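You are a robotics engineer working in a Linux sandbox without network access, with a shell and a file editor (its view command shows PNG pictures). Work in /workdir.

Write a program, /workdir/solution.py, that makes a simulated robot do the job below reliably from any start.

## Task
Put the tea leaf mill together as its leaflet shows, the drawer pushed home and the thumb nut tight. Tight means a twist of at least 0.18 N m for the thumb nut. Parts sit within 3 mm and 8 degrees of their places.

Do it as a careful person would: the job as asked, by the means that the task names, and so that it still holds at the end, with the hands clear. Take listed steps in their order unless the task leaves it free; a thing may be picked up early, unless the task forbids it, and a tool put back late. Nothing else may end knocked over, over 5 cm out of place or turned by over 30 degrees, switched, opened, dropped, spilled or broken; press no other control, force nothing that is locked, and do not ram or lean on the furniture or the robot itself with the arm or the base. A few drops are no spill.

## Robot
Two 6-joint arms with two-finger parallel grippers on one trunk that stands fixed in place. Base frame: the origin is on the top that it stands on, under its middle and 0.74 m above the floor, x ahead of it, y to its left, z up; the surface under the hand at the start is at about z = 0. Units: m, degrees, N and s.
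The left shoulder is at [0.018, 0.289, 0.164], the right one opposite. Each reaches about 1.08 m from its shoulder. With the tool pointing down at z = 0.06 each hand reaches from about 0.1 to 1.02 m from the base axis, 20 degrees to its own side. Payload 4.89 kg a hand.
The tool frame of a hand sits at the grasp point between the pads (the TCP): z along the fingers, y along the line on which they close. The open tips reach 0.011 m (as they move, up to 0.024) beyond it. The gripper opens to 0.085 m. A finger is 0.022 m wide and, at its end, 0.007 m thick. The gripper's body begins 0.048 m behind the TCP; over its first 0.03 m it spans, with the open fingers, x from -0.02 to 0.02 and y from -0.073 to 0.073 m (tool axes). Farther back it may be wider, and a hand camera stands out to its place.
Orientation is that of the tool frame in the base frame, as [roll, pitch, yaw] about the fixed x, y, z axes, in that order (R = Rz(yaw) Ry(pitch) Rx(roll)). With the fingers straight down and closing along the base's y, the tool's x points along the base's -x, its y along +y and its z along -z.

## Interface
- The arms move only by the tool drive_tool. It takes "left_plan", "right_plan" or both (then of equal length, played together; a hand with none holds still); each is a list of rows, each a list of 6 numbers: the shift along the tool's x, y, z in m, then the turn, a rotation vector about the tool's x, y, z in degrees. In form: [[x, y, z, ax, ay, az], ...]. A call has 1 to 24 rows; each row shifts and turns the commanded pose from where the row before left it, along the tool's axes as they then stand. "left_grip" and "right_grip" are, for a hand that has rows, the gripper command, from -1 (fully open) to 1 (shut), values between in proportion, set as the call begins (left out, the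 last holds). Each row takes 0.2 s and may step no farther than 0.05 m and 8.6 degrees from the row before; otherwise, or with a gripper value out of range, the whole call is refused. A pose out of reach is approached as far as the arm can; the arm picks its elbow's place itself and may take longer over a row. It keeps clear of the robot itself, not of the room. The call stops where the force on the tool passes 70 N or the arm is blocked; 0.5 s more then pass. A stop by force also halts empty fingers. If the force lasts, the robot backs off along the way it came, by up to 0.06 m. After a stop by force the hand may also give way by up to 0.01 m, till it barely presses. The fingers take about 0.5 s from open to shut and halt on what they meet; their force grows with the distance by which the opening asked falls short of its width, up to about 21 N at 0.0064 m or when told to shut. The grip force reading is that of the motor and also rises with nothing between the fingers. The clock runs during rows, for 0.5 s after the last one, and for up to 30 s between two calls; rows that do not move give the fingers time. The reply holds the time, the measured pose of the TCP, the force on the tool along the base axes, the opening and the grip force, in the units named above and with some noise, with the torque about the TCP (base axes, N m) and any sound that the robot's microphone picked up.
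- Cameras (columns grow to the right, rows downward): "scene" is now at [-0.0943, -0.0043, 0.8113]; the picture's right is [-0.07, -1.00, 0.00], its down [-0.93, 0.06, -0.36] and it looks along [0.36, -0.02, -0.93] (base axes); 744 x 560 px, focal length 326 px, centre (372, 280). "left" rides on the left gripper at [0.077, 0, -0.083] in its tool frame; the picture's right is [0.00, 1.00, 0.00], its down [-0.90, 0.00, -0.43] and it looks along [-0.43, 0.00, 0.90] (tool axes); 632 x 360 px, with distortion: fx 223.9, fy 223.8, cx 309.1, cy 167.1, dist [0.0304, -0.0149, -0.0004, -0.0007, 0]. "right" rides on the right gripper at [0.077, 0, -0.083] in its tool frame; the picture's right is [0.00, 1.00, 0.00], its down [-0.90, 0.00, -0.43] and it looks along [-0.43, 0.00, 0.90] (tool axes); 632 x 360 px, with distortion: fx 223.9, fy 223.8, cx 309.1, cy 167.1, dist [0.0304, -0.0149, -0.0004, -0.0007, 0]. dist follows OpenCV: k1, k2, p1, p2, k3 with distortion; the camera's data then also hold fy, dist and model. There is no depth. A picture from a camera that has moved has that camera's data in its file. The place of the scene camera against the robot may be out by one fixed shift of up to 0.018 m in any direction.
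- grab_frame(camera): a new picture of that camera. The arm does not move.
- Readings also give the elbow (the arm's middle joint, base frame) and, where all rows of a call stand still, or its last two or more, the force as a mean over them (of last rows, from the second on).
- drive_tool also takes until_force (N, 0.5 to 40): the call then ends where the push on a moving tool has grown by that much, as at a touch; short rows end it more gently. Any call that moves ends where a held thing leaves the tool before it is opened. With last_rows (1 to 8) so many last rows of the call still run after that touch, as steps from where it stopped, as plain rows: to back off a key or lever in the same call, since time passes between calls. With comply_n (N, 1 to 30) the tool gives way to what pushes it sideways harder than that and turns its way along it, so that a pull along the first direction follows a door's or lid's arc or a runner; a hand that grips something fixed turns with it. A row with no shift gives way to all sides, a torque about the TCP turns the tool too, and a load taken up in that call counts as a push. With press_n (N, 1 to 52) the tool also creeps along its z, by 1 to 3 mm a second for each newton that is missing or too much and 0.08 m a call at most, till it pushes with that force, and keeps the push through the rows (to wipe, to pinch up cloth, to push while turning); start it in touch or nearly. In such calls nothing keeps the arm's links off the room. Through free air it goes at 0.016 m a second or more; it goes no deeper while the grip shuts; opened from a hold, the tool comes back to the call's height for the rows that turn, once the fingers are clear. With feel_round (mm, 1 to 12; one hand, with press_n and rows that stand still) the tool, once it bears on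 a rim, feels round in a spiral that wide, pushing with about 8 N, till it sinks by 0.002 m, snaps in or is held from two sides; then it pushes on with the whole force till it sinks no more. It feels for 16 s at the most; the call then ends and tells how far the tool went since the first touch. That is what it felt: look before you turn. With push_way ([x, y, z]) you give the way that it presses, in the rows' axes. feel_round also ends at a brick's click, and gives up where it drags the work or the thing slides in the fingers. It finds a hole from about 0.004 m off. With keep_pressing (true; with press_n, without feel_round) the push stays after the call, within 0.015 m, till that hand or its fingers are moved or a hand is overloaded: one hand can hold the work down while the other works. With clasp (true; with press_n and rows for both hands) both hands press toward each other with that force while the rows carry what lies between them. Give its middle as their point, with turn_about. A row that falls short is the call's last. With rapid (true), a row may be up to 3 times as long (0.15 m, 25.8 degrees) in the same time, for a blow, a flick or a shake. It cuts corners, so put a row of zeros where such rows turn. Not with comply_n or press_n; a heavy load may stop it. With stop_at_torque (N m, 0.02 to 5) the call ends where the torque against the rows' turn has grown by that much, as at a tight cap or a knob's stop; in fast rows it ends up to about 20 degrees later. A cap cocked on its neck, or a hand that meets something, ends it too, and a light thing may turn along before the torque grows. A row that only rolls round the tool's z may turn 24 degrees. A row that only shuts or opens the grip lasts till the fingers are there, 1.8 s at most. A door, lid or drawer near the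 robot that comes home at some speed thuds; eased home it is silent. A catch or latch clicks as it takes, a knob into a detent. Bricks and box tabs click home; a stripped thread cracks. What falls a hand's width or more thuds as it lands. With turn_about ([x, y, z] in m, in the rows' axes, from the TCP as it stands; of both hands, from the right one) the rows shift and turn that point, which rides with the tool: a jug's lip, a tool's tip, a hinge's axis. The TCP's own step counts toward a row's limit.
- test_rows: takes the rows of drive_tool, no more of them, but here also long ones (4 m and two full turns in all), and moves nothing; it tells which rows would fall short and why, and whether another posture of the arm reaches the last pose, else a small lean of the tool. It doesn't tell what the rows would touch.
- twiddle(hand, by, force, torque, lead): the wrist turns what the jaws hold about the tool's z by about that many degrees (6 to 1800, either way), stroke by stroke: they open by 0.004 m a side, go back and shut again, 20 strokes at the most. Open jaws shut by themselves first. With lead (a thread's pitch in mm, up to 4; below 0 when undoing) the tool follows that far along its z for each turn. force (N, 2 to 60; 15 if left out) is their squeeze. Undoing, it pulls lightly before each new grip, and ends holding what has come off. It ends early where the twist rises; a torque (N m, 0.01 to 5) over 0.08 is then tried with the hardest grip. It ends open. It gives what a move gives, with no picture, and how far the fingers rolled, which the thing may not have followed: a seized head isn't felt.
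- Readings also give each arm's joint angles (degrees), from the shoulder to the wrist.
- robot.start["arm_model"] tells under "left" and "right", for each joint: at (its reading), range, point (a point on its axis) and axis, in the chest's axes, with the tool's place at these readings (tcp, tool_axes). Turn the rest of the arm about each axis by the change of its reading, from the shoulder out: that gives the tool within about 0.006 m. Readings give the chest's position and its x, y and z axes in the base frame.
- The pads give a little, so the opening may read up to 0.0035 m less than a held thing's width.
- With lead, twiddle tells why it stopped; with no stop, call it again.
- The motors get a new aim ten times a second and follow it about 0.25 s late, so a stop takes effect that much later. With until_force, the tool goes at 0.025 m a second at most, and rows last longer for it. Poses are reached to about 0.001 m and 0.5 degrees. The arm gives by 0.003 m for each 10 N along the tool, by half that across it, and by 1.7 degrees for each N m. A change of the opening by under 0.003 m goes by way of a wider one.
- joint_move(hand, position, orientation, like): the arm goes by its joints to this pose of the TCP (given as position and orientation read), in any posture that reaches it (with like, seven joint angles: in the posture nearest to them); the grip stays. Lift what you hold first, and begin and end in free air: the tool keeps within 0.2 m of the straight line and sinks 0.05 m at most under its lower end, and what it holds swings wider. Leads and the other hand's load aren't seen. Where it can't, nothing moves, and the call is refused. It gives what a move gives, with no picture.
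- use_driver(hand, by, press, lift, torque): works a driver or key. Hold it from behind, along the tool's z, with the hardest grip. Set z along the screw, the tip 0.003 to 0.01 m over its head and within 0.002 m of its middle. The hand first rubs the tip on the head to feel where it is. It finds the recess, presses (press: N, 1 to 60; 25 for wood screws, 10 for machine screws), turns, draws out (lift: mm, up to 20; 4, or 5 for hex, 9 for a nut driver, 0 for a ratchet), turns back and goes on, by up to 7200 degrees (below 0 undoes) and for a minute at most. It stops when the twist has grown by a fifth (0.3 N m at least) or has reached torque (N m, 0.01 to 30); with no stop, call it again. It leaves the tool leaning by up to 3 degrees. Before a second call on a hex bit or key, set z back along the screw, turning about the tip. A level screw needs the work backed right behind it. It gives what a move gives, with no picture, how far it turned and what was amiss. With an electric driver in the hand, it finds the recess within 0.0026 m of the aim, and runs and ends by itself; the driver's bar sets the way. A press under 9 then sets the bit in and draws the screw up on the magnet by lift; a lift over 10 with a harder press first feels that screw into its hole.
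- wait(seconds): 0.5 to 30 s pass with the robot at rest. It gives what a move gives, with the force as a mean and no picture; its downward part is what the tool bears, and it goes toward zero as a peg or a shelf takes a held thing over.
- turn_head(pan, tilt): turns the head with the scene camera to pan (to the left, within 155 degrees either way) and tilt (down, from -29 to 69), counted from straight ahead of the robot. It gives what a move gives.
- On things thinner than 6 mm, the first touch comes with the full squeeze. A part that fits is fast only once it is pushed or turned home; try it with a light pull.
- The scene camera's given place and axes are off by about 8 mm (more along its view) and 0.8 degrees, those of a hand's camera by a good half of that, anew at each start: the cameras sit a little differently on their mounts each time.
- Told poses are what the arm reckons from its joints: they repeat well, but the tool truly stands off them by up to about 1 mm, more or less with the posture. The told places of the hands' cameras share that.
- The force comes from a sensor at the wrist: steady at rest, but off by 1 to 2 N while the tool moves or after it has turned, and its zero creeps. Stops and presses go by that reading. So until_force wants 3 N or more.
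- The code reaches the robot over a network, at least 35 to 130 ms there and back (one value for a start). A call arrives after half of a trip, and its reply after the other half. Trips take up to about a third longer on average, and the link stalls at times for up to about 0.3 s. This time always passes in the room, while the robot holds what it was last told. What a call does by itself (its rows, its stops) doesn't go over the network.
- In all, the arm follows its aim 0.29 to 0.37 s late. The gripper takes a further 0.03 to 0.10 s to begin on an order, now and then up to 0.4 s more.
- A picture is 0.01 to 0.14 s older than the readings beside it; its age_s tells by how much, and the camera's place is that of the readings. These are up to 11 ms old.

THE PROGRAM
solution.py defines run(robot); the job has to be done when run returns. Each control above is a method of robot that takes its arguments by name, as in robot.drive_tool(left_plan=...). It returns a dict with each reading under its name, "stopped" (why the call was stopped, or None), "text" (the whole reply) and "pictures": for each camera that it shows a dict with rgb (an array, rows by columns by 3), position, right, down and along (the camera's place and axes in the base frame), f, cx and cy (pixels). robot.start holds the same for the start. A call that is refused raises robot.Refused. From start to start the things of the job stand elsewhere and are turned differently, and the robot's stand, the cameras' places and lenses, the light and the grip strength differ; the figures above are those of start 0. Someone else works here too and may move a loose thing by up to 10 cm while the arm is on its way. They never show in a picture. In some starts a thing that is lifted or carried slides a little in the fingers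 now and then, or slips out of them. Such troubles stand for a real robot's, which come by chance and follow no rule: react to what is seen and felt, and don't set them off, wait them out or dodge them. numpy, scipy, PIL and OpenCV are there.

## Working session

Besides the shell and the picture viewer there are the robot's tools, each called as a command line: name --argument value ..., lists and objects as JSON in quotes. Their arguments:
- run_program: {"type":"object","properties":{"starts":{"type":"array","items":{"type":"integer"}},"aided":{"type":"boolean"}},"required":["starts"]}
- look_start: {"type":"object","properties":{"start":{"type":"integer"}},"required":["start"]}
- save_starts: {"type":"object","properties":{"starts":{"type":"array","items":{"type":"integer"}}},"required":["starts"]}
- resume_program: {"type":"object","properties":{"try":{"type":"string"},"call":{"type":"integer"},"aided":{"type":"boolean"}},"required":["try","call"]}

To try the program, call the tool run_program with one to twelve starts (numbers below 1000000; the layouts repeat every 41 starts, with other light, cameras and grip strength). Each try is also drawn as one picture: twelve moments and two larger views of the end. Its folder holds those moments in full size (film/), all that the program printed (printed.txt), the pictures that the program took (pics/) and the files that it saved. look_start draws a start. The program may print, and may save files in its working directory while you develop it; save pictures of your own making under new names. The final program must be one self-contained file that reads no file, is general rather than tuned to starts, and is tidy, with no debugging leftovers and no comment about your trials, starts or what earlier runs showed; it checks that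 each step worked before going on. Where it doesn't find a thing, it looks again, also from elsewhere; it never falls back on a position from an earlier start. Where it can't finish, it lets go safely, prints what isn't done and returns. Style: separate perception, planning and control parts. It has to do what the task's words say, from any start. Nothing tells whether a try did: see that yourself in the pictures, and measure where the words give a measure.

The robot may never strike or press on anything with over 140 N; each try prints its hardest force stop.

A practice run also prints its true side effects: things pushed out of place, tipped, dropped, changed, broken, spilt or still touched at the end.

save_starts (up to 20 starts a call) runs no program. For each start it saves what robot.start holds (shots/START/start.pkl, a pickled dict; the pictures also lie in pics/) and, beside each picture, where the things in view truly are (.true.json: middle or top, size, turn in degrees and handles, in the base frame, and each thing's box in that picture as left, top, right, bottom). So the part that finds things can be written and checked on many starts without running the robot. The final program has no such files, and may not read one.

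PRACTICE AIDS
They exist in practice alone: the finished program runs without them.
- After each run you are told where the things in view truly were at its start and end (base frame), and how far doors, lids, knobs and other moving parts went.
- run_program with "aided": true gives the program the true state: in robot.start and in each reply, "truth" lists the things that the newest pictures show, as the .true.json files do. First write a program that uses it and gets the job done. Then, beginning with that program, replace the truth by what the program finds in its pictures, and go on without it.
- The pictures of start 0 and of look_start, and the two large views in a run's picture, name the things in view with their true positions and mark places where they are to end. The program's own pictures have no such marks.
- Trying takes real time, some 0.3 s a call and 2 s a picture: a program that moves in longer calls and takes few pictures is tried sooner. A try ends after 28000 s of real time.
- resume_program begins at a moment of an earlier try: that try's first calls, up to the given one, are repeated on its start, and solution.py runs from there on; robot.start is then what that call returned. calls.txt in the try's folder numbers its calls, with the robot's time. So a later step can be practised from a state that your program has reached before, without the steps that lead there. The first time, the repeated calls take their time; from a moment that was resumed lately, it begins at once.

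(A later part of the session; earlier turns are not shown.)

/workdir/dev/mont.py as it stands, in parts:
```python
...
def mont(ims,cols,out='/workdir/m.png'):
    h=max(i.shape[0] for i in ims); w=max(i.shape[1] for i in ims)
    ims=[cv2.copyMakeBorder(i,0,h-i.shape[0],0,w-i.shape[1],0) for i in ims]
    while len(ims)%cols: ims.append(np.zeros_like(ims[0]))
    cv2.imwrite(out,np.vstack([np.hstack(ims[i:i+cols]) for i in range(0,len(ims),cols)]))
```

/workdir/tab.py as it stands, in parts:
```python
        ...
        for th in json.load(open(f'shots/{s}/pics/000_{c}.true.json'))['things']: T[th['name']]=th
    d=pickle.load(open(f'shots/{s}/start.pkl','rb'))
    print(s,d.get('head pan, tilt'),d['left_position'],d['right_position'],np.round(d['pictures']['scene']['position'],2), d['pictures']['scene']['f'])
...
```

```bash
cd /workdir; cut -c1-700 $(ls -d runs/*|tail -1)/printed.txt | grep -v "^go" | head -60
```

```text
  t 3.4 [0.3198, -0.3297, 0.1008] [-180.0, 0.0, 179.9] [0.3, -0.2, 0.3] 0.0851 0.0 None
  t 4.4 [0.3198, -0.3297, 0.1008] [-180.0, 0.0, 179.9] [0.3, -0.4, 0.3] 0.0851 0.0 None
  t 5.4 [0.3198, -0.3297, 0.1007] [-180.0, 0.0, 179.9] [0.4, -0.3, 0.2] 0.0851 0.0 None
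small steps
  t 6.4 [0.3198, -0.3297, 0.1008] [-180.0, 0.0, 179.9] [0.4, -0.1, 0.3] 0.0851 0.0 None
  t 7.4 [0.3198, -0.3297, 0.1007] [-180.0, 0.0, 179.9] [0.4, -0.1, 0.4] 0.0851 0.1 None
  t 8.4 [0.3189, -0.3296, 0.1009] [-180.0, 0.0, 179.9] [0.5, -0.2, 0.1] 0.0851 0.1 None
  t 9.5 [0.3189, -0.3296, 0.1009] [-180.0, 0.0, 179.9] [0.4, -0.4, 0.1] 0.0851 0.1 None
  t 10.5 [0.3189, -0.3296, 0.1009] [-180.0, 0.0, 179.9] [0.5, -0.4, 0.0] 0.0851 0.0 None
  t 11.5 [0.3189, -0.3296, 0.1009] [-180.0, 0.0, 179.9] [0.4, -0.4, 0.2] 0.0851 0.0 None
  t 12.5 [0.3189, -0.3296, 0.1009] [-180.0, 0.0, 179.9] [0.4, -0.3, 0.0] 0.0851 0.0 None
  t 13.5 [0.319, -0.3288, 0.1007] [-180.0, 0.0, 179.9] [0.2, -0.3, 0.0] 0.0851 0.0 None
  t 14.5 [0.319, -0.3288, 0.1007] [-180.0, 0.0, 179.9] [0.4, -0.5, -0.1] 0.0851 0.0 None
  t 15.5 [0.3191, -0.3288, 0.1007] [180.0, -0.5, 179.9] [0.3, -0.2, 0.0] 0.0851 0.1 None
  t 16.5 [0.319, -0.3288, 0.1006] [-180.0, 0.0, 179.9] [0.2, -0.1, -0.1] 0.0851 0.0 None
  t 18.1 [0.319, -0.3288, 0.1007] [-180.0, 0.0, 179.9] [0.3, -0.1, 0.0] 0.0851 0.0 None
{'stopped': None, 'text': 'right hand would fall short: row 2, 3 (row 2: joint 6 at its end (1 is at the shoulder); short by 0.002 m and 14.0 degrees; another posture of the arm reaches the last pose)', 'right hand would fall short': 'row 2, 3 (row 2: joint 6 at its end (1 is at the shoulder); short by 0.002 m and 14.0 degrees; another posture of the arm reaches the last pose)', 'truth': [{'name': 'leaf mill base', 'centre': [0.235, -0.007, 0.085], 'size': [0.132, 0.132, 0.17], 'yaw': 38.0, 'tilt': 0, 'foot_top_z': [0.0, 0.17]}, {'name': 'powder drawer', 'centre': [0.086, 0.216, 0.017], 'size': [0.056, 0.101, 0.034], 'yaw': 108.0, 'tilt': 0, 'foot_top_z': [0.0, 0.034]}, {'name': 'burr cone',
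{'stopped': None, 'text': "right hand would fall short: row 1, 2 (row 1: the arm would meet the robot's body; short by 0.141 m and 0.0 degrees; no clear posture reaches the last pose from here)", 'right hand would fall short': "row 1, 2 (row 1: the arm would meet the robot's body; short by 0.141 m and 0.0 degrees; no clear posture reaches the last pose from here)", 'truth': [{'name': 'leaf mill base', 'centre': [0.235, -0.007, 0.085], 'size': [0.132, 0.132, 0.17], 'yaw': 38.0, 'tilt': 0, 'foot_top_z': [0.0, 0.17]}, {'name': 'powder drawer', 'centre': [0.086, 0.216, 0.017], 'size': [0.056, 0.101, 0.034], 'yaw': 108.0, 'tilt': 0, 'foot_top_z': [0.0, 0.034]}, {'name': 'burr cone', 'centre': [0.
{'stopped': None, 'text': 'every row is in reach', 'every row is in reach': '', 'truth': [{'name': 'leaf mill base', 'centre': [0.235, -0.007, 0.085], 'size': [0.132, 0.132, 0.17], 'yaw': 38.0, 'tilt': 0, 'foot_top_z': [0.0, 0.17]}, {'name': 'powder drawer', 'centre': [0.086, 0.216, 0.017], 'size': [0.056, 0.101, 0.034], 'yaw': 108.0, 'tilt': 0, 'foot_top_z': [0.0, 0.034]}, {'name': 'burr cone', 'centre': [0.387, 0.117, 0.013], 'size': [0.032, 0.032, 0.026], 'yaw': -149.0, 'tilt': 0, 'foot_top_z': [0.0, 0.026]}, {'name': 'burr ring', 'centre': [0.289, 0.232, 0.01], 'size': [0.048, 0.048, 0.02], 'yaw': 129.0, 'tilt': 0, 'foot_top_z': [0.0, 0.02]}, {'name': 'copper hopper', 'centre': [0.13, -0
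  t 20.9 [0.3198, -0.3301, 0.0322] [-180.0, 0.0, 179.9] [-0.1, 0.1, -0.4] 0.0851 0.2 None
  t 24.2 [0.32, -0.33, 0.0109] [-180.0, 0.0, 179.9] [0.0, -0.4, 0.8] 0.0851 0.4 stopped in row 13 (right hand): the force on the tool changed by as much as was asked; the commanded pose now lies on the row's line, as far along as the tool got
  t 25.6 [0.3199, -0.33, 0.0109] [-180.0, 0.0, 179.9] [0.0, -0.2, 0.6] 0.0851 0.3 None
  t 28.5 [0.3197, -0.3302, 0.0325] [180.0, 0.1, -179.7] [0.1, 0.1, -0.2] 0.0683 0.1 None
  t 31.3 [0.3198, -0.3302, 0.0166] [180.0, 0.0, -179.7] [0.0, 0.0, 1.5] 0.0683 0.8 stopped in row 10 (right hand): the force on the tool changed by as much as was asked; the commanded pose now lies on the row's line, as far along as the tool got
  t 32.7 [0.3197, -0.3302, 0.0166] [180.0, 0.1, -179.7] [-0.1, 0.0, 0.9] 0.0683 0.2 None
  t 35.5 [0.3194, -0.3302, 0.0321] [-180.0, 0.0, 179.8] [-0.4, -0.1, 0.2] 0.0552 0.0 None
  t 38.0 [0.3198, -0.3302, 0.02] [-180.0, 0.0, 179.8] [0.2, -0.1, 1.1] 0.0552 0.1 stopped in row 8 (right hand): the force on the tool changed by as much as was asked; the commanded pose now lies on the row's line, as far along as the tool got
  t 39.4 [0.3198, -0.3302, 0.02] [-180.0, 0.0, 179.8] [0.2, 0.1, 0.7] 0.0552 0.1 None
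  t 42.2 [0.3201, -0.3301, 0.0319] [-180.0, 0.0, -179.7] [0.3, -0.1, -0.2] 0.0423 0.1 None
  t 44.4 [0.32, -0.3298, 0.0222] [-180.0, 0.0, -179.7] [0.0, 0.0, 1.0] 0.0423 0.1 stopped in row 7 (right hand): the force on the tool changed by as much as was asked; the commanded pose now lies on the row's line, as far along as the tool got
  t 45.8 [0.32, -0.3298, 0.0222] [-180.0, 0.0, -179.7] [0.0, -0.2, 0.3] 0.0423 0.0 None
  t 48.7 [0.32, -0.3298, 0.0319] [180.0, 0.0, 179.8] [-0.1, 0.1, 0.0] 0.0297 0.1 None
  t 50.8 [0.3201, -0.3298, 0.0235] [180.0, 0.0, 179.8] [0.0, 0.2, 0.7] 0.0297 0.1 stopped in row 7 (right hand): the force on the tool changed by as much as was asked; the commanded pose now lies on the row's line, as far along as the tool got
  t 52.2 [0.3201, -0.3298, 0.0235] [180.0, 0.0, 179.8] [0.1, 0.1, 0.4] 0.0297 0.1 None
  t 55.1 [0.3199, -0.3298, 0.032] [-180.0, 0.0, -179.7] [0.3, 0.2, -0.3] 0.0177 0.1 None
  t 57.1 [0.3197, -0.3297, 0.0244] [-180.0, 0.0, -179.7] [0.0, -0.3, 1.2] 0.0177 0.1 stopped in row 6 (right hand): the force on the tool changed by as much as was asked; the commanded pose now lies on the row's line, as far along as the tool got
  t 58.5 [0.3197, -0.3297, 0.0244] [-180.0, 0.0, -179.7] [0.1, 0.0, 0.6] 0.0177 0.2 None
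  t 61.4 [0.3207, -0.3301, 0.0314] [180.0, 0.0, 179.7] [-0.1, -0.2, 0.2] 0.0 16.6 None
  t 63.5 [0.3206, -0.33, 0.024] [180.0, -0.1, 179.7] [0.3, -0.3, 1.0] 0.0 15.8 stopped in row 6 (right hand): the force on the tool changed by as much as was asked; the commanded pose now lies on the row's line, as far along as the tool got
  t 64.9 [0.3206, -0.33, 0.024] [180.0, 0.0, 179.7] [-0.2, -0.2, 0.7] 0.0 16.2 None
t: 63.5
left_position: [0.5476, 0.1221, 0.2823]
left_orientation: [179.9, 0.0, 180.0]
left_force: [0.2, 0.0, 0.0]
left_moment: [-0.01, 0.03, 0.0]
left_opening: 0.0851
left_gripper_force: 0.1
left_joint angles: [17.9, 9.2, 0.0, 89.5, 98.7, 90.1, 17.8]
left_elbow: [0.1231, 0.3921, 0.584]
right_position: [0.3206, -0.33, 0.024]
right_orientation: [180.0, -0.1, 179.7]
right_force: [0.3, -0.3, 1.0]
right_moment: [0.03, 0.03, 0.01]
right_opening: 0.0
right_gripper_force: 15.8
right_joint angles: [-10.0, -13.1, 0.0, 155.8, 142.7, 90.0, -9.7]
right_elbow: [-0.034, -0.396, 0.5781]
right joints allow a turn about the tool's z of: [180.0, -160.0]
chest position: [-0.0, -0.0, 0.1639]
chest axes: [[1.0, 0.0, 0.0], [0.0, 1.0, 0.0], [0.0, 0.0, 1.0]]
```

```bash
cd /workdir; grep -A3 "^tip" runs/006_start0/printed.txt | cut -c1-120; cat > dev/geo.py <<'E'
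import numpy as np, cv2, pickle
def load(p): return pickle.load(open(p,'rb'))
class Cam:
    def __init__(s,pic,delta=None):
        s.rgb=pic['rgb']; s.p=np.array(pic['position'],float); R=np.column_stack([pic['right'],pic['down'],pic['along']])
        u,_,v=np.linalg.svd(R); s.R=u@v
        s.K=np.array([[pic['f'],0,pic['cx']],[0,pic.get('fy',pic['f']),pic['cy']],[0,0,1.]]); s.d=np.array(pic.get('dist',np.zeros(5)),float)
    def proj(s,P):
        q=(np.atleast_2d(P)-s.p)@s.R
        return cv2.projectPoints(q,np.zeros(3),np.zeros(3),s.K,s.d)[0][:,0]
    def ray(s,uv):
        n=cv2.undistortPoints(np.array(uv,float).reshape(-1,1,2),s.K,s.d)[:,0]
        return np.c_[n,np.ones(len(n))]@s.R.T
    def plane(s,uv,z):
        r=s.ray(uv); return s.p+r*((z-s.p[2])/r[:,2:3])
E
python3 -c "
import sys; sys.path.insert(0,'dev')
from geo import *; from mont import mont
ims=[]
for g in [-10,-3,3,10]:
    d=load('runs/006_start0/grip%d.pkl'%g); ims.append(d['pic']['rgb'][:,:,::-1])
mont(ims,2)
"
```

```text
tip
  t 74.1 [0.2362, -0.0072, 0.1942] [179.9, 0.0, -141.9] [0.0, 0.0, 0.4] 0.0 16.3 stopped in row 9 (right hand): the forc
  t 75.5 [0.2362, -0.0072, 0.1942] [179.9, 0.0, -141.9] [0.2, 0.0, 0.1] 0.0 16.6 None
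go right [ 0.235 -0.007  0.25 ] -> [0.2349, -0.0072, 0.2496] [179.9, 0.0, -141.9] [0.3, 0.2, -0.4] 76.7 []
```

View /workdir/m.png

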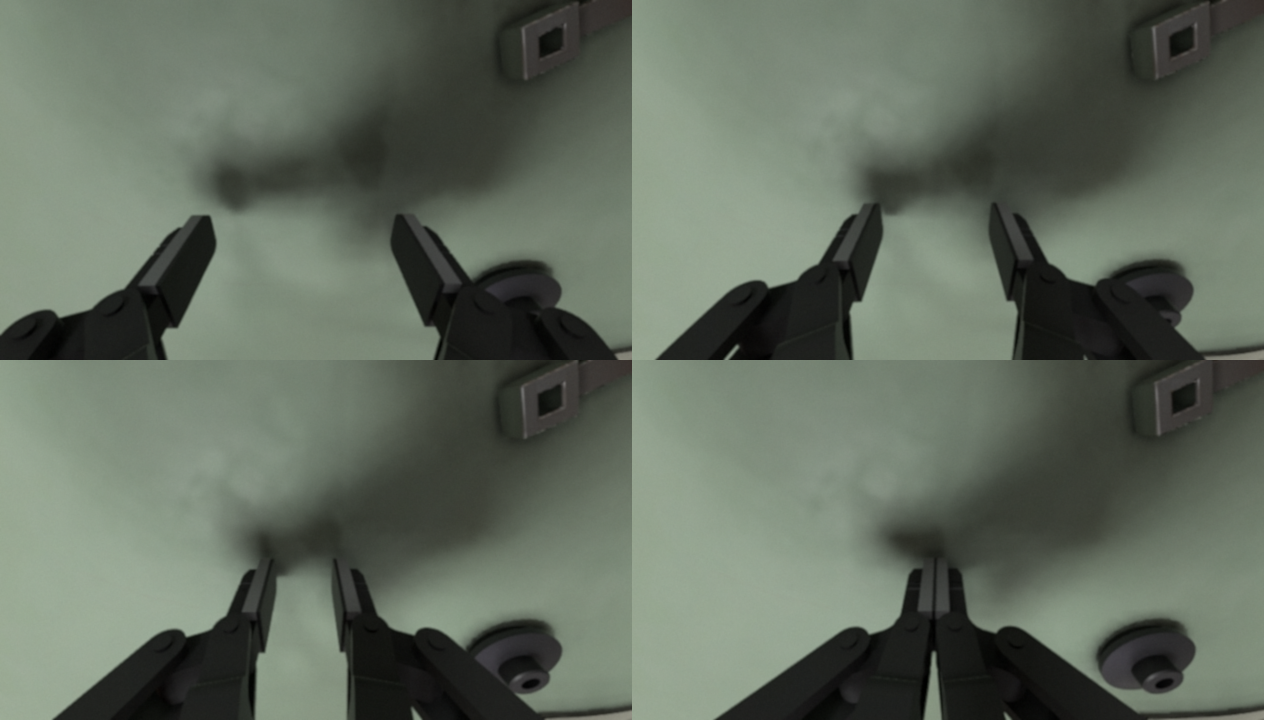

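View /workdir/runs/006_start0/film.png

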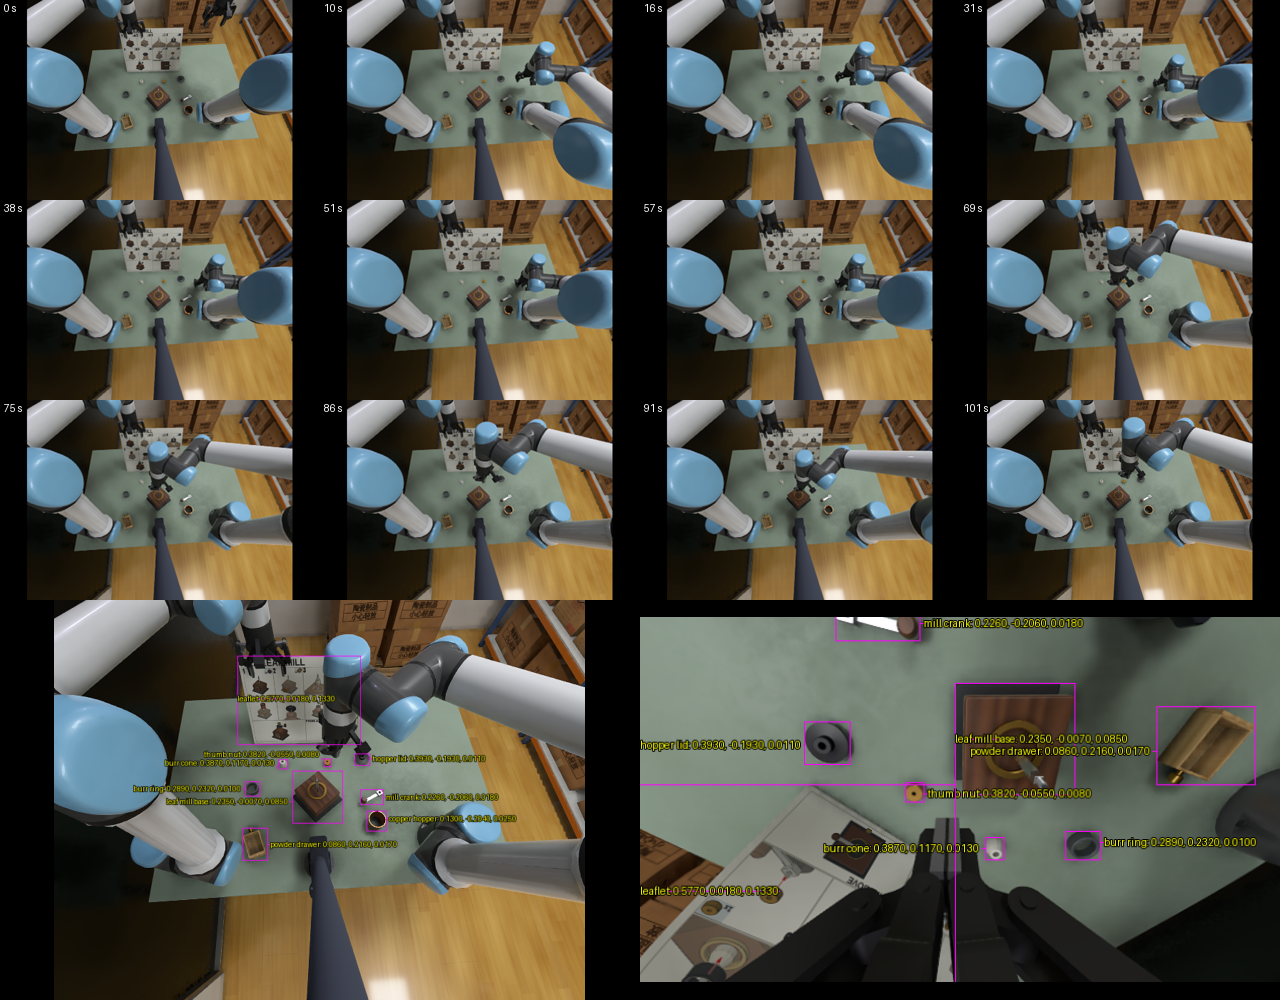

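```bash
cd /workdir; cat > dev/x2.py <<'E'
import numpy as np, cv2, pickle, time
from scipy.spatial.transform import Rotation as Rot
def Rof(o): return Rot.from_euler('xyz',o,degrees=True).as_matrix()
def Rz(a): return Rot.from_euler('z',a,degrees=True).as_matrix()
def down(yaw,tilt=0):
    return Rz(yaw)@Rot.from_euler('y',-tilt,degrees=True).as_matrix()@np.diag([-1.,1,-1])
CAM=np.array([0.077,0,-0.083]); ALONG=np.array([-0.43,0,0.903])
Z=[0.]*6
def lookpose(P,yaw,tilt,d):
    R=down(yaw,tilt)
    return np.array(P)-R@(ALONG*d+CAM),R
class X:
    def __init__(s,robot):
        s.r=robot; s.last=robot.start; s.cmd={h:s.pose(h) for h in('left','right')}
    def pose(s,h): return np.array(s.last[h+'_position']),Rof(s.last[h+'_orientation'])
    def sync(s,h): s.cmd[h]=s.pose(h)
    def rows(s,h,poses,step,rstep):
        rows=[]; p0,R0=s.cmd[h]
        for p,R in poses:
            rv=Rot.from_matrix(R0.T@R).as_rotvec(degrees=True)
            rs=22 if np.hypot(rv[0],rv[1])<1e-3 and np.linalg.norm(p-p0)<1e-6 else rstep
            n=max(1,int(np.ceil(max(np.linalg.norm(p-p0)/step,np.linalg.norm(rv)/rs))))
            for i in range(n):
                Ri=R0@Rot.from_rotvec(rv*i/n,degrees=True).as_matrix()
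                rows.append([float(v) for v in list(Ri.T@(p-p0)/n)+list(rv/n)])
            p0,R0=p,R
        s.cmd[h]=(p0,R0)
        return rows
    def go(s,h,p,R=None,step=0.048,rstep=8.5,grip=None,fine=0,quiet=False,**kw):
        p=np.array(p,float)
        if R is None: R=s.cmd[h][1]
        rows=s.rows(h,[(p+[0,0,fine],R),(p,R)],step,rstep)
        for i in range(0,len(rows),24):
            a={h+'_plan':rows[i:i+24]}
            if grip is not None: a[h+'_grip']=grip
            s.last=s.r.drive_tool(**a,**kw)
            if s.last['stopped']: print('STOP',s.last['stopped'][:110]); s.sync(h); break
        q,Q=s.pose(h)
        if not quiet: print('go',h,np.round(p,4),'err',np.round((q-p)*1000,1),np.round(Rot.from_matrix(Q@R.T).as_rotvec(degrees=True),1),s.last[h+'_force'],s.last[h+'_opening'],s.last['t'])
        return s.last
    def d(s,h,rows,grip=None,**k):
        if grip is not None: k[h+'_grip']=grip
        s.last=s.r.drive_tool(**{h+'_plan':rows},**k); s.sync(h); s.brief(h); return s.last
    def brief(s,h):
        r=s.last
        print('  t',r['t'],r[h+'_position'],r[h+'_orientation'],r[h+'_force'],r[h+'_moment'],r[h+'_opening'],r[h+'_gripper_force'],(r['stopped'] or '')[:200],{k:v for k,v in r.items() if not k.startswith(('left_','right_','chest','head','left joints','right joints')) and k not in('t','text','stopped','truth','pictures')} or '')
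    def truth(s,name):
        return [t for t in s.last['truth'] if t['name']==name][0]
    def shot(s,c,name):
        r=s.r.grab_frame(camera=c)
        pickle.dump(dict(pic=dict(r['pictures'][c]),last={k:v for k,v in s.last.items() if k!='pictures'},truth=r.get('truth')),open(name+'.pkl','wb'))
        return r
E
cat dev/x2.py > solution.py; cat >> solution.py <<'E'
def run(robot):
    x=X(robot)
    x.go('left',[0.33,0.55,0.35],down(40))
    x.go('left',[0.25,0.72,0.35],down(75))
    x.shot('scene','scene_park')
    h='right'
    c=np.array([0.235,-0.007]); Rm=Rz(38)[:2,:2]
    x.go(h,[0.35,-0.2,0.3],down(60))
    for k,yaw in enumerate([128,218-10,128,38,-52]):
        if k==2: x.go(h,[*c,0.21],down(yaw)); continue
        x.go(h,[*c,0.21],down(yaw),fine=0.002); x.shot(h,'cal%d'%k)
    x.go(h,[*c,0.23],down(38))
    x.go(h,[*c,0.23],down(128),grip=1)
    for name,off,z0 in [('top',(0,-0.051),0.125),('collar',(0,-0.043),0.125),('plinth',(0,-0.0745),0.05)]:
        p=c+Rm@off
        x.go(h,[*p,0.23],down(128),fine=0.002)
        x.go(h,[*p,z0],down(128),until_force=4)
        print(name)
        x.d(h,[[0,0,0.002,0,0,0]]*24,until_force=4)
        x.go(h,[*p,0.23],down(128))
    x.go(h,[0.32,-0.13,0.23],down(128),grip=-1)
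    f=Rz(38)@np.array([0,-1,0.])
    for k,(P,tilt,d) in enumerate([([*c,0.15],55,0.14),([*c,0.11],55,0.16),(np.r_[c,0.05]+0.054*f,45,0.16),(np.r_[c,0.03]+0.054*f,30,0.15),(np.r_[c,0.05]+0.054*f,0,0.17)]):
        p,R=lookpose(P,128,tilt,d); x.go(h,p,R,fine=0.002); x.shot(h,'side%d'%k)
    x.go(h,[0.32,-0.13,0.26],down(90))
    x.go(h,[0.25,0.1,0.3],down(90))
    x.shot(h,'mast0')
    for k,(yaw,tilt,d) in enumerate([(108,-25,0.19),(108,0,0.17),(150,20,0.17),(198,20,0.17)]):
        p,R=lookpose([0.086,0.216,0.02],yaw,tilt,d)
        if k==0: x.go(h,[p[0],p[1],0.3],R)
        x.go(h,p,R,fine=0.002); x.shot(h,'drawer%d'%k)
    x.go(h,[0.1,0.216,0.3],down(120))
    x.go(h,[0.3,0.1,0.3],down(90))
    for k,(yaw,tilt,d) in enumerate([(90,-25,0.17),(90,0,0.15),(90,40,0.14)]):
        p,R=lookpose(x.truth('burr cone')['centre'] if k else [0.387,0.117,0.013],yaw,tilt,d)
        if k==0: x.go(h,[p[0],p[1],0.3],R)
        x.go(h,p,R,fine=0.002); x.last['truth']=x.shot(h,'cone%d'%k)['truth']
    x.go(h,[0.35,0.1,0.3],down(90))
    x.go(h,[0.35,-0.1,0.3],down(90,65))
    x.go('left',[0.33,0.55,0.3],down(40))
    x.go('left',[0.35,0.12,0.26],down(0))
    x.shot(h,'hand0')
    x.go('left',[0.35,0.12,0.26],down(90),grip=0.3)
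    x.shot(h,'hand1')
E
```

```text
(no output)
```

run_program --starts '[0]' --aided true

```text
start 0: the program ran to its end; ended at 113 s after 66 calls; force stops 0; side effects: none; picture: runs/007_start0/film.png
truly, at the start (base frame, m): leaf mill base middle [0.235, -0.007, 0.085], turned 38.0 degrees; powder drawer middle [0.086, 0.216, 0.017], turned 108.0 degrees; burr cone middle [0.387, 0.117, 0.013], turned -149.0 degrees; burr ring middle [0.289, 0.232, 0.01], turned 129.0 degrees; copper hopper middle [0.13, -0.204, 0.025], turned -88.0 degrees; hopper lid middle [0.393, -0.193, 0.011], turned -102.0 degrees; mill crank middle [0.226, -0.206, 0.018], turned 115.0 degrees; thumb nut middle [0.382, -0.055, 0.008], turned -143.0 degrees; leaflet middle [0.577, 0.018, 0.133], turned -92.0 degrees
truly, at the end (base frame, m): leaf mill base middle [0.235, -0.007, 0.085], turned 38.0 degrees; powder drawer middle [0.086, 0.216, 0.017], turned 108.0 degrees; burr cone middle [0.387, 0.117, 0.013], turned -149.0 degrees; burr ring middle [0.289, 0.232, 0.01], turned 129.0 degrees; copper hopper middle [0.13, -0.204, 0.025], turned -88.0 degrees; hopper lid middle [0.393, -0.193, 0.011], turned -102.0 degrees; mill crank middle [0.226, -0.206, 0.018], turned 115.0 degrees; thumb nut middle [0.382, -0.055, 0.008], turned -143.0 degrees; leaflet middle [0.577, 0.018, 0.133], turned -92.0 degrees
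0.23] err [0.  0.1 0.2] [0.1 0.1 0. ] [0.0, 0.2, -0.5] 0.0849 66.2
go right [ 0.251  -0.0274  0.1887] err [-0.1 -0.9  0.4] [ 0.1 -0.1  0.1] [-0.7, 1.1, 1.0] 0.0849 68.6
go right [ 0.2631 -0.043   0.152 ] err [-0.2 -0.9 -0.2] [ 0.1 -0.   0.1] [-1.1, 1.3, 0.6] 0.0849 69.9
go right [ 0.2914 -0.0792  0.0993] err [-0.1 -0.5 -0.2] [0.1 0.1 0.2] [-0.9, 0.7, 0.6] 0.0849 71.4
go right [ 0.2777 -0.0617  0.0817] err [-0.5 -0.1 -0.1] [-0.   0.   0.2] [-0.9, 0.2, 0.2] 0.0849 72.9
go right [ 0.2658 -0.0465  0.1205] err [-0.7 -0.5 -0. ] [-0.  -0.1  0.1] [0.1, 0.1, -0.1] 0.0849 74.9
go right [ 0.32 -0.13  0.26] err [-0.9 -0.7  0.2] [ 0.1 -0.2  0.1] [0.1, 0.3, -0.7] 0.0849 77.0
go right [0.25 0.1  0.3 ] err [-1.5 -0.9  0.4] [ 0.  -0.2  0.2] [0.5, 0.1, -0.5] 0.0849 79.3
go right [0.0757 0.2475 0.3   ] err [ 96.4 -84.2   0.6] [14.   2.1 -9.6] [0.8, -0.1, -0.5] 0.0849 80.9
go right [0.0757 0.2475 0.1023] err [ 96.8 -84.1 196.9] [14.1  2.1 -9.6] [0.8, 0.0, -0.8] 0.0849 81.9
go right [0.0848 0.2197 0.0905] err [ 91.6 -81.  190.4] [13.8  2.1 -9.8] [0.2, 0.6, 0.3] 0.0849 83.7
go right [0.1037 0.2058 0.0876] err [ 88.6 -83.1 185.4] [14.   2.1 -9.7] [-0.8, 0.4, 0.1] 0.0849 86.0
go right [0.1055 0.2223 0.0876] err [ 90.9 -84.  189.2] [13.8  2.2 -9.6] [-0.9, 0.1, 0.4] 0.0849 88.3
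go right [0.1   0.216 0.3  ] err [  93.8 -134.9  182.1] [14.3  2.1 -9.8] [0.0, 0.2, 0.0] 0.0849 91.5
go right [0.3 0.1 0.3] err [  70.7 -162.5  143.2] [14.2  2.2 -9.7] [0.1, 0.4, -0.3] 0.0849 93.5
go right [0.387  0.1503 0.3   ] err [  78.1 -178.8  150.1] [14.   2.3 -9.8] [0.9, 0.4, -0.1] 0.0849 95.1
go right [0.387  0.1503 0.0753] err [  74.2 -124.2  156.8] [ 14.    2.4 -10. ] [1.3, 0.5, -0.3] 0.0849 97.1
go right [0.387  0.1295 0.0654] err [  70.4 -121.4  152.2] [14.   2.4 -9.6] [0.4, 0.8, -0.3] 0.0849 98.8
go right [0.387  0.102  0.0571] err [  65.5 -117.8  145.5] [14.   2.1 -9.8] [0.0, 1.3, 0.2] 0.0849 101.0
go right [0.35 0.1  0.3 ] err [  69.4 -170.5  140.5] [ 13.9   2.  -10. ] [0.4, 0.6, -0.5] 0.0849 103.4
go right [ 0.35 -0.1   0.3 ] err [  35.1 -161.4   93.1] [ 13.8   2.1 -10.1] [-0.4, 1.9, 0.4] 0.0849 106.0
STOP stopped in row 3 (left hand): the arm was blocked (forearm on something outside); the commanded pose is now th
go left [0.33 0.55 0.3 ] err [  8.9 -42.2  28.3] [-0.2 -0.4 -2. ] [-3.4, 0.7, -0.2] 0.0851 107.9
go left [0.35 0.12 0.26] err [-0.1 -0.6  0. ] [ 0.2  0.1 -0.1] [0.1, 0.4, 0.0] 0.0851 110.7
go left [0.35 0.12 0.26] err [-0.3 -0.6 -0.2] [-0.   0.1  0. ] [-7.3, 2.0, 0.1] 0.0304 112.8
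```

```bash
cd /workdir; D=$(ls -d runs/*|tail -1); cut -c1-170 $D/printed.txt | head -42; python3 -c "
import sys; sys.path.insert(0,'dev')
from geo import *; from mont import mont
ims=[load('$D/%s.pkl'%n)['pic']['rgb'][:,:,::-1] for n in ['side0','side2','hand0','hand1','mast0','drawer2']]
mont([(255*(i/255.)**0.7).astype(np.uint8) for i in ims],2)
"
```

```text
STOP stopped in row 12 (left hand): the arm was blocked (forearm on something outside); the commanded pose is now t
go left [0.33 0.55 0.35] err [ 17.6 -35.6  -6.6] [-0.1 -0.5 -3.4] [-3.5, 0.5, -0.3] 0.0851 3.0
STOP stopped in row 2 (left hand): the arm was blocked (forearm on something outside); the commanded pose is now th
go left [0.25 0.72 0.35] err [  95.3 -215.5   -7.2] [  0.1  -0.4 -38. ] [-3.5, 1.0, 0.2] 0.0851 4.7
go right [ 0.35 -0.2   0.3 ] err [-0.2  0.4  1.2] [0.  0.1 0.1] [-1.7, -0.9, 0.0] 0.0851 7.5
go right [ 0.235 -0.007  0.21 ] err [0.  0.3 0.8] [-0.1  0.2  0. ] [-2.7, -1.3, 0.3] 0.0851 10.3
go right [ 0.235 -0.007  0.21 ] err [0.1 0.2 0.8] [-0.3 -0.1  0.1] [-3.0, -1.8, 0.4] 0.0851 13.4
go right [ 0.235 -0.007  0.21 ] err [0.1 0.2 0.6] [-0.   0.2  0.1] [-2.6, -1.7, 0.3] 0.0851 15.3
go right [ 0.235 -0.007  0.21 ] err [0.2 0.1 1.1] [ 0.1 -0.1 -0.1] [-1.1, -0.8, -0.1] 0.0851 18.5
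go right [ 0.235 -0.007  0.21 ] err [0.2 0.1 1.6] [-0.2 -0.1 -0. ] [1.4, 0.8, -0.2] 0.0851 21.8
go right [ 0.235 -0.007  0.23 ] err [0.1 0.1 1.3] [-0.  -0.1  0.1] [-1.0, -0.5, -0.7] 0.0851 25.1
go right [ 0.235 -0.007  0.23 ] err [0.1 0.2 1.2] [0.1 0.1 0. ] [-3.0, -1.4, 0.2] 0.0 27.2
go right [ 0.2664 -0.0472  0.23  ] err [-0.4  0.1  1. ] [0.1 0.1 0. ] [-3.0, -1.5, 0.0] 0.0 28.6
go right [ 0.2664 -0.0472  0.125 ] err [-0.4 -0.3  0.9] [0.1 0.1 0. ] [-0.2, 0.3, 0.3] 0.0 33.8
top
  t 37.6 [0.2661, -0.0472, 0.0992] [180.0, 0.1, -52.0] [0.6, 0.1, 0.8] [0.01, 0.08, -0.01] 0.0 11.1 stopped in row 16 (right hand): the force on the tool changed by as mu
go right [ 0.2664 -0.0472  0.23  ] err [-0.1  0.3 -0.2] [0.1 0.1 0. ] [0.3, 0.0, -0.7] 0.0 39.2
go right [ 0.2615 -0.0409  0.23  ] err [-0.3  0.3 -0.4] [0.1 0.1 0. ] [0.6, -0.2, -0.1] 0.0 40.4
go right [ 0.2615 -0.0409  0.125 ] err [ 0.  -0.2 -0.3] [0.1 0.1 0. ] [-0.2, 0.2, 0.0] 0.0 45.6
collar
  t 49.3 [0.2615, -0.0411, 0.099] [180.0, 0.1, -52.0] [0.3, 0.0, 0.6] [0.0, 0.0, 0.01] 0.0 10.7 stopped in row 15 (right hand): the force on the tool changed by as much a
go right [ 0.2615 -0.0409  0.23  ] err [-0.4  0.5  0.4] [-0.2 -0.1 -0.1] [0.2, -0.4, -0.6] 0.0 50.8
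go right [ 0.2809 -0.0657  0.23  ] err [-0.1  0.5 -0.1] [-0.2 -0.  -0. ] [0.0, -0.4, 0.0] 0.0 52.0
go right [ 0.2809 -0.0657  0.05  ] err [0.  0.2 0.6] [-0.2 -0.  -0. ] [0.2, -0.1, 0.4] 0.0 60.2
plinth
  t 62.8 [0.2809, -0.0656, 0.0359] [179.9, -0.2, -52.1] [0.4, -0.2, 0.9] [0.05, 0.03, 0.0] 0.0 11.1 stopped in row 10 (right hand): the force on the tool changed by as mu
go right [ 0.2809 -0.0657  0.23  ] err [-0.4 -0.4  0.4] [-0.2 -0.1  0. ] [-0.3, -0.4, -0.5] 0.0 64.8
go right [ 0.32 -0.13  0.23] err [0.  0.1 0.2] [0.1 0.1 0. ] [0.0, 0.2, -0.5] 0.0849 66.2
go right [ 0.251  -0.0274  0.1887] err [-0.1 -0.9  0.4] [ 0.1 -0.1  0.1] [-0.7, 1.1, 1.0] 0.0849 68.6
go right [ 0.2631 -0.043   0.152 ] err [-0.2 -0.9 -0.2] [ 0.1 -0.   0.1] [-1.1, 1.3, 0.6] 0.0849 69.9
go right [ 0.2914 -0.0792  0.0993] err [-0.1 -0.5 -0.2] [0.1 0.1 0.2] [-0.9, 0.7, 0.6] 0.0849 71.4
go right [ 0.2777 -0.0617  0.0817] err [-0.5 -0.1 -0.1] [-0.   0.   0.2] [-0.9, 0.2, 0.2] 0.0849 72.9
go right [ 0.2658 -0.0465  0.1205] err [-0.7 -0.5 -0. ] [-0.  -0.1  0.1] [0.1, 0.1, -0.1] 0.0849 74.9
go right [ 0.32 -0.13  0.26] err [-0.9 -0.7  0.2] [ 0.1 -0.2  0.1] [0.1, 0.3, -0.7] 0.0849 77.0
go right [0.25 0.1  0.3 ] err [-1.5 -0.9  0.4] [ 0.  -0.2  0.2] [0.5, 0.1, -0.5] 0.0849 79.3
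go right [0.0757 0.2475 0.3   ] err [ 96.4 -84.2   0.6] [14.   2.1 -9.6] [0.8, -0.1, -0.5] 0.0849 80.9
go right [0.0757 0.2475 0.1023] err [ 96.8 -84.1 196.9] [14.1  2.1 -9.6] [0.8, 0.0, -0.8] 0.0849 81.9
go right [0.0848 0.2197 0.0905] err [ 91.6 -81.  190.4] [13.8  2.1 -9.8] [0.2, 0.6, 0.3] 0.0849 83.7
go right [0.1037 0.2058 0.0876] err [ 88.6 -83.1 185.4] [14.   2.1 -9.7] [-0.8, 0.4, 0.1] 0.0849 86.0
go right [0.1055 0.2223 0.0876] err [ 90.9 -84.  189.2] [13.8  2.2 -9.6] [-0.9, 0.1, 0.4] 0.0849 88.3
go right [0.1   0.216 0.3  ] err [  93.8 -134.9  182.1] [14.3  2.1 -9.8] [0.0, 0.2, 0.0] 0.0849 91.5
go right [0.3 0.1 0.3] err [  70.7 -162.5  143.2] [14.2  2.2 -9.7] [0.1, 0.4, -0.3] 0.0849 93.5
```

View /workdir/m.png

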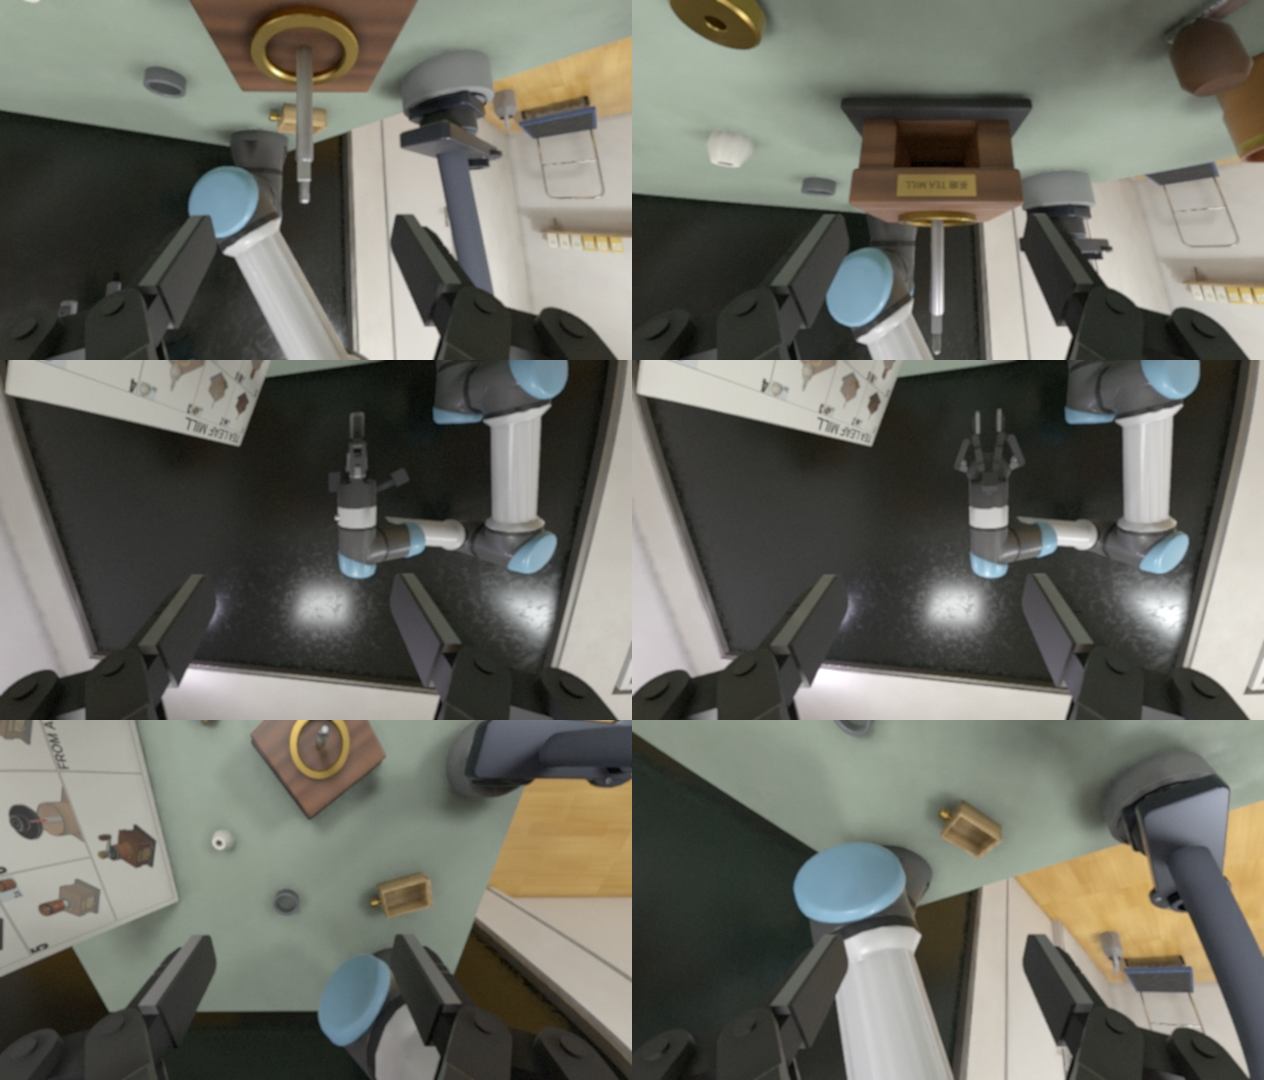

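```bash
cd /workdir; cat > dev/rect.py <<'E'
import sys; sys.path.insert(0,'dev')
from geo import *; from mont import mont
def rect(c,res=0.006,x0=-0.4,x1=1.0,y0=-1.1,y1=1.1):
    xs=np.arange(x1,x0,-res); ys=np.arange(y1,y0,-res)
    X,Y=np.meshgrid(xs,ys,indexing='ij'); P=np.c_[X.ravel(),Y.ravel(),0*X.ravel()]
    uv=c.proj(P).reshape(X.shape+(2,)).astype(np.float32)
    im=cv2.remap(np.ascontiguousarray(c.rgb[:,:,::-1]),uv[...,0],uv[...,1],cv2.INTER_LINEAR)
    for y in (-0.6,0,0.6): cv2.line(im,(int((y1-y)/res),0),(int((y1-y)/res),999),(0,0,255),1)
    for x in (0,0.6): cv2.line(im,(0,int((x1-x)/res)),(999,int((x1-x)/res)),(0,0,255),1)
    return im
if __name__=='__main__':
    ims=[]
    for s in [0,1,2,5,7,8,9,18,20,23,26,27,28,31,32,33,37,39,14,21]:
        im=rect(Cam(load(f'shots/{s}/start.pkl')['pictures']['scene'])); cv2.putText(im,str(s),(5,22),0,0.8,(0,255,255),2); ims.append(im)
    mont(ims,4)
E
python3 dev/rect.py
```

```text
(no output)
```

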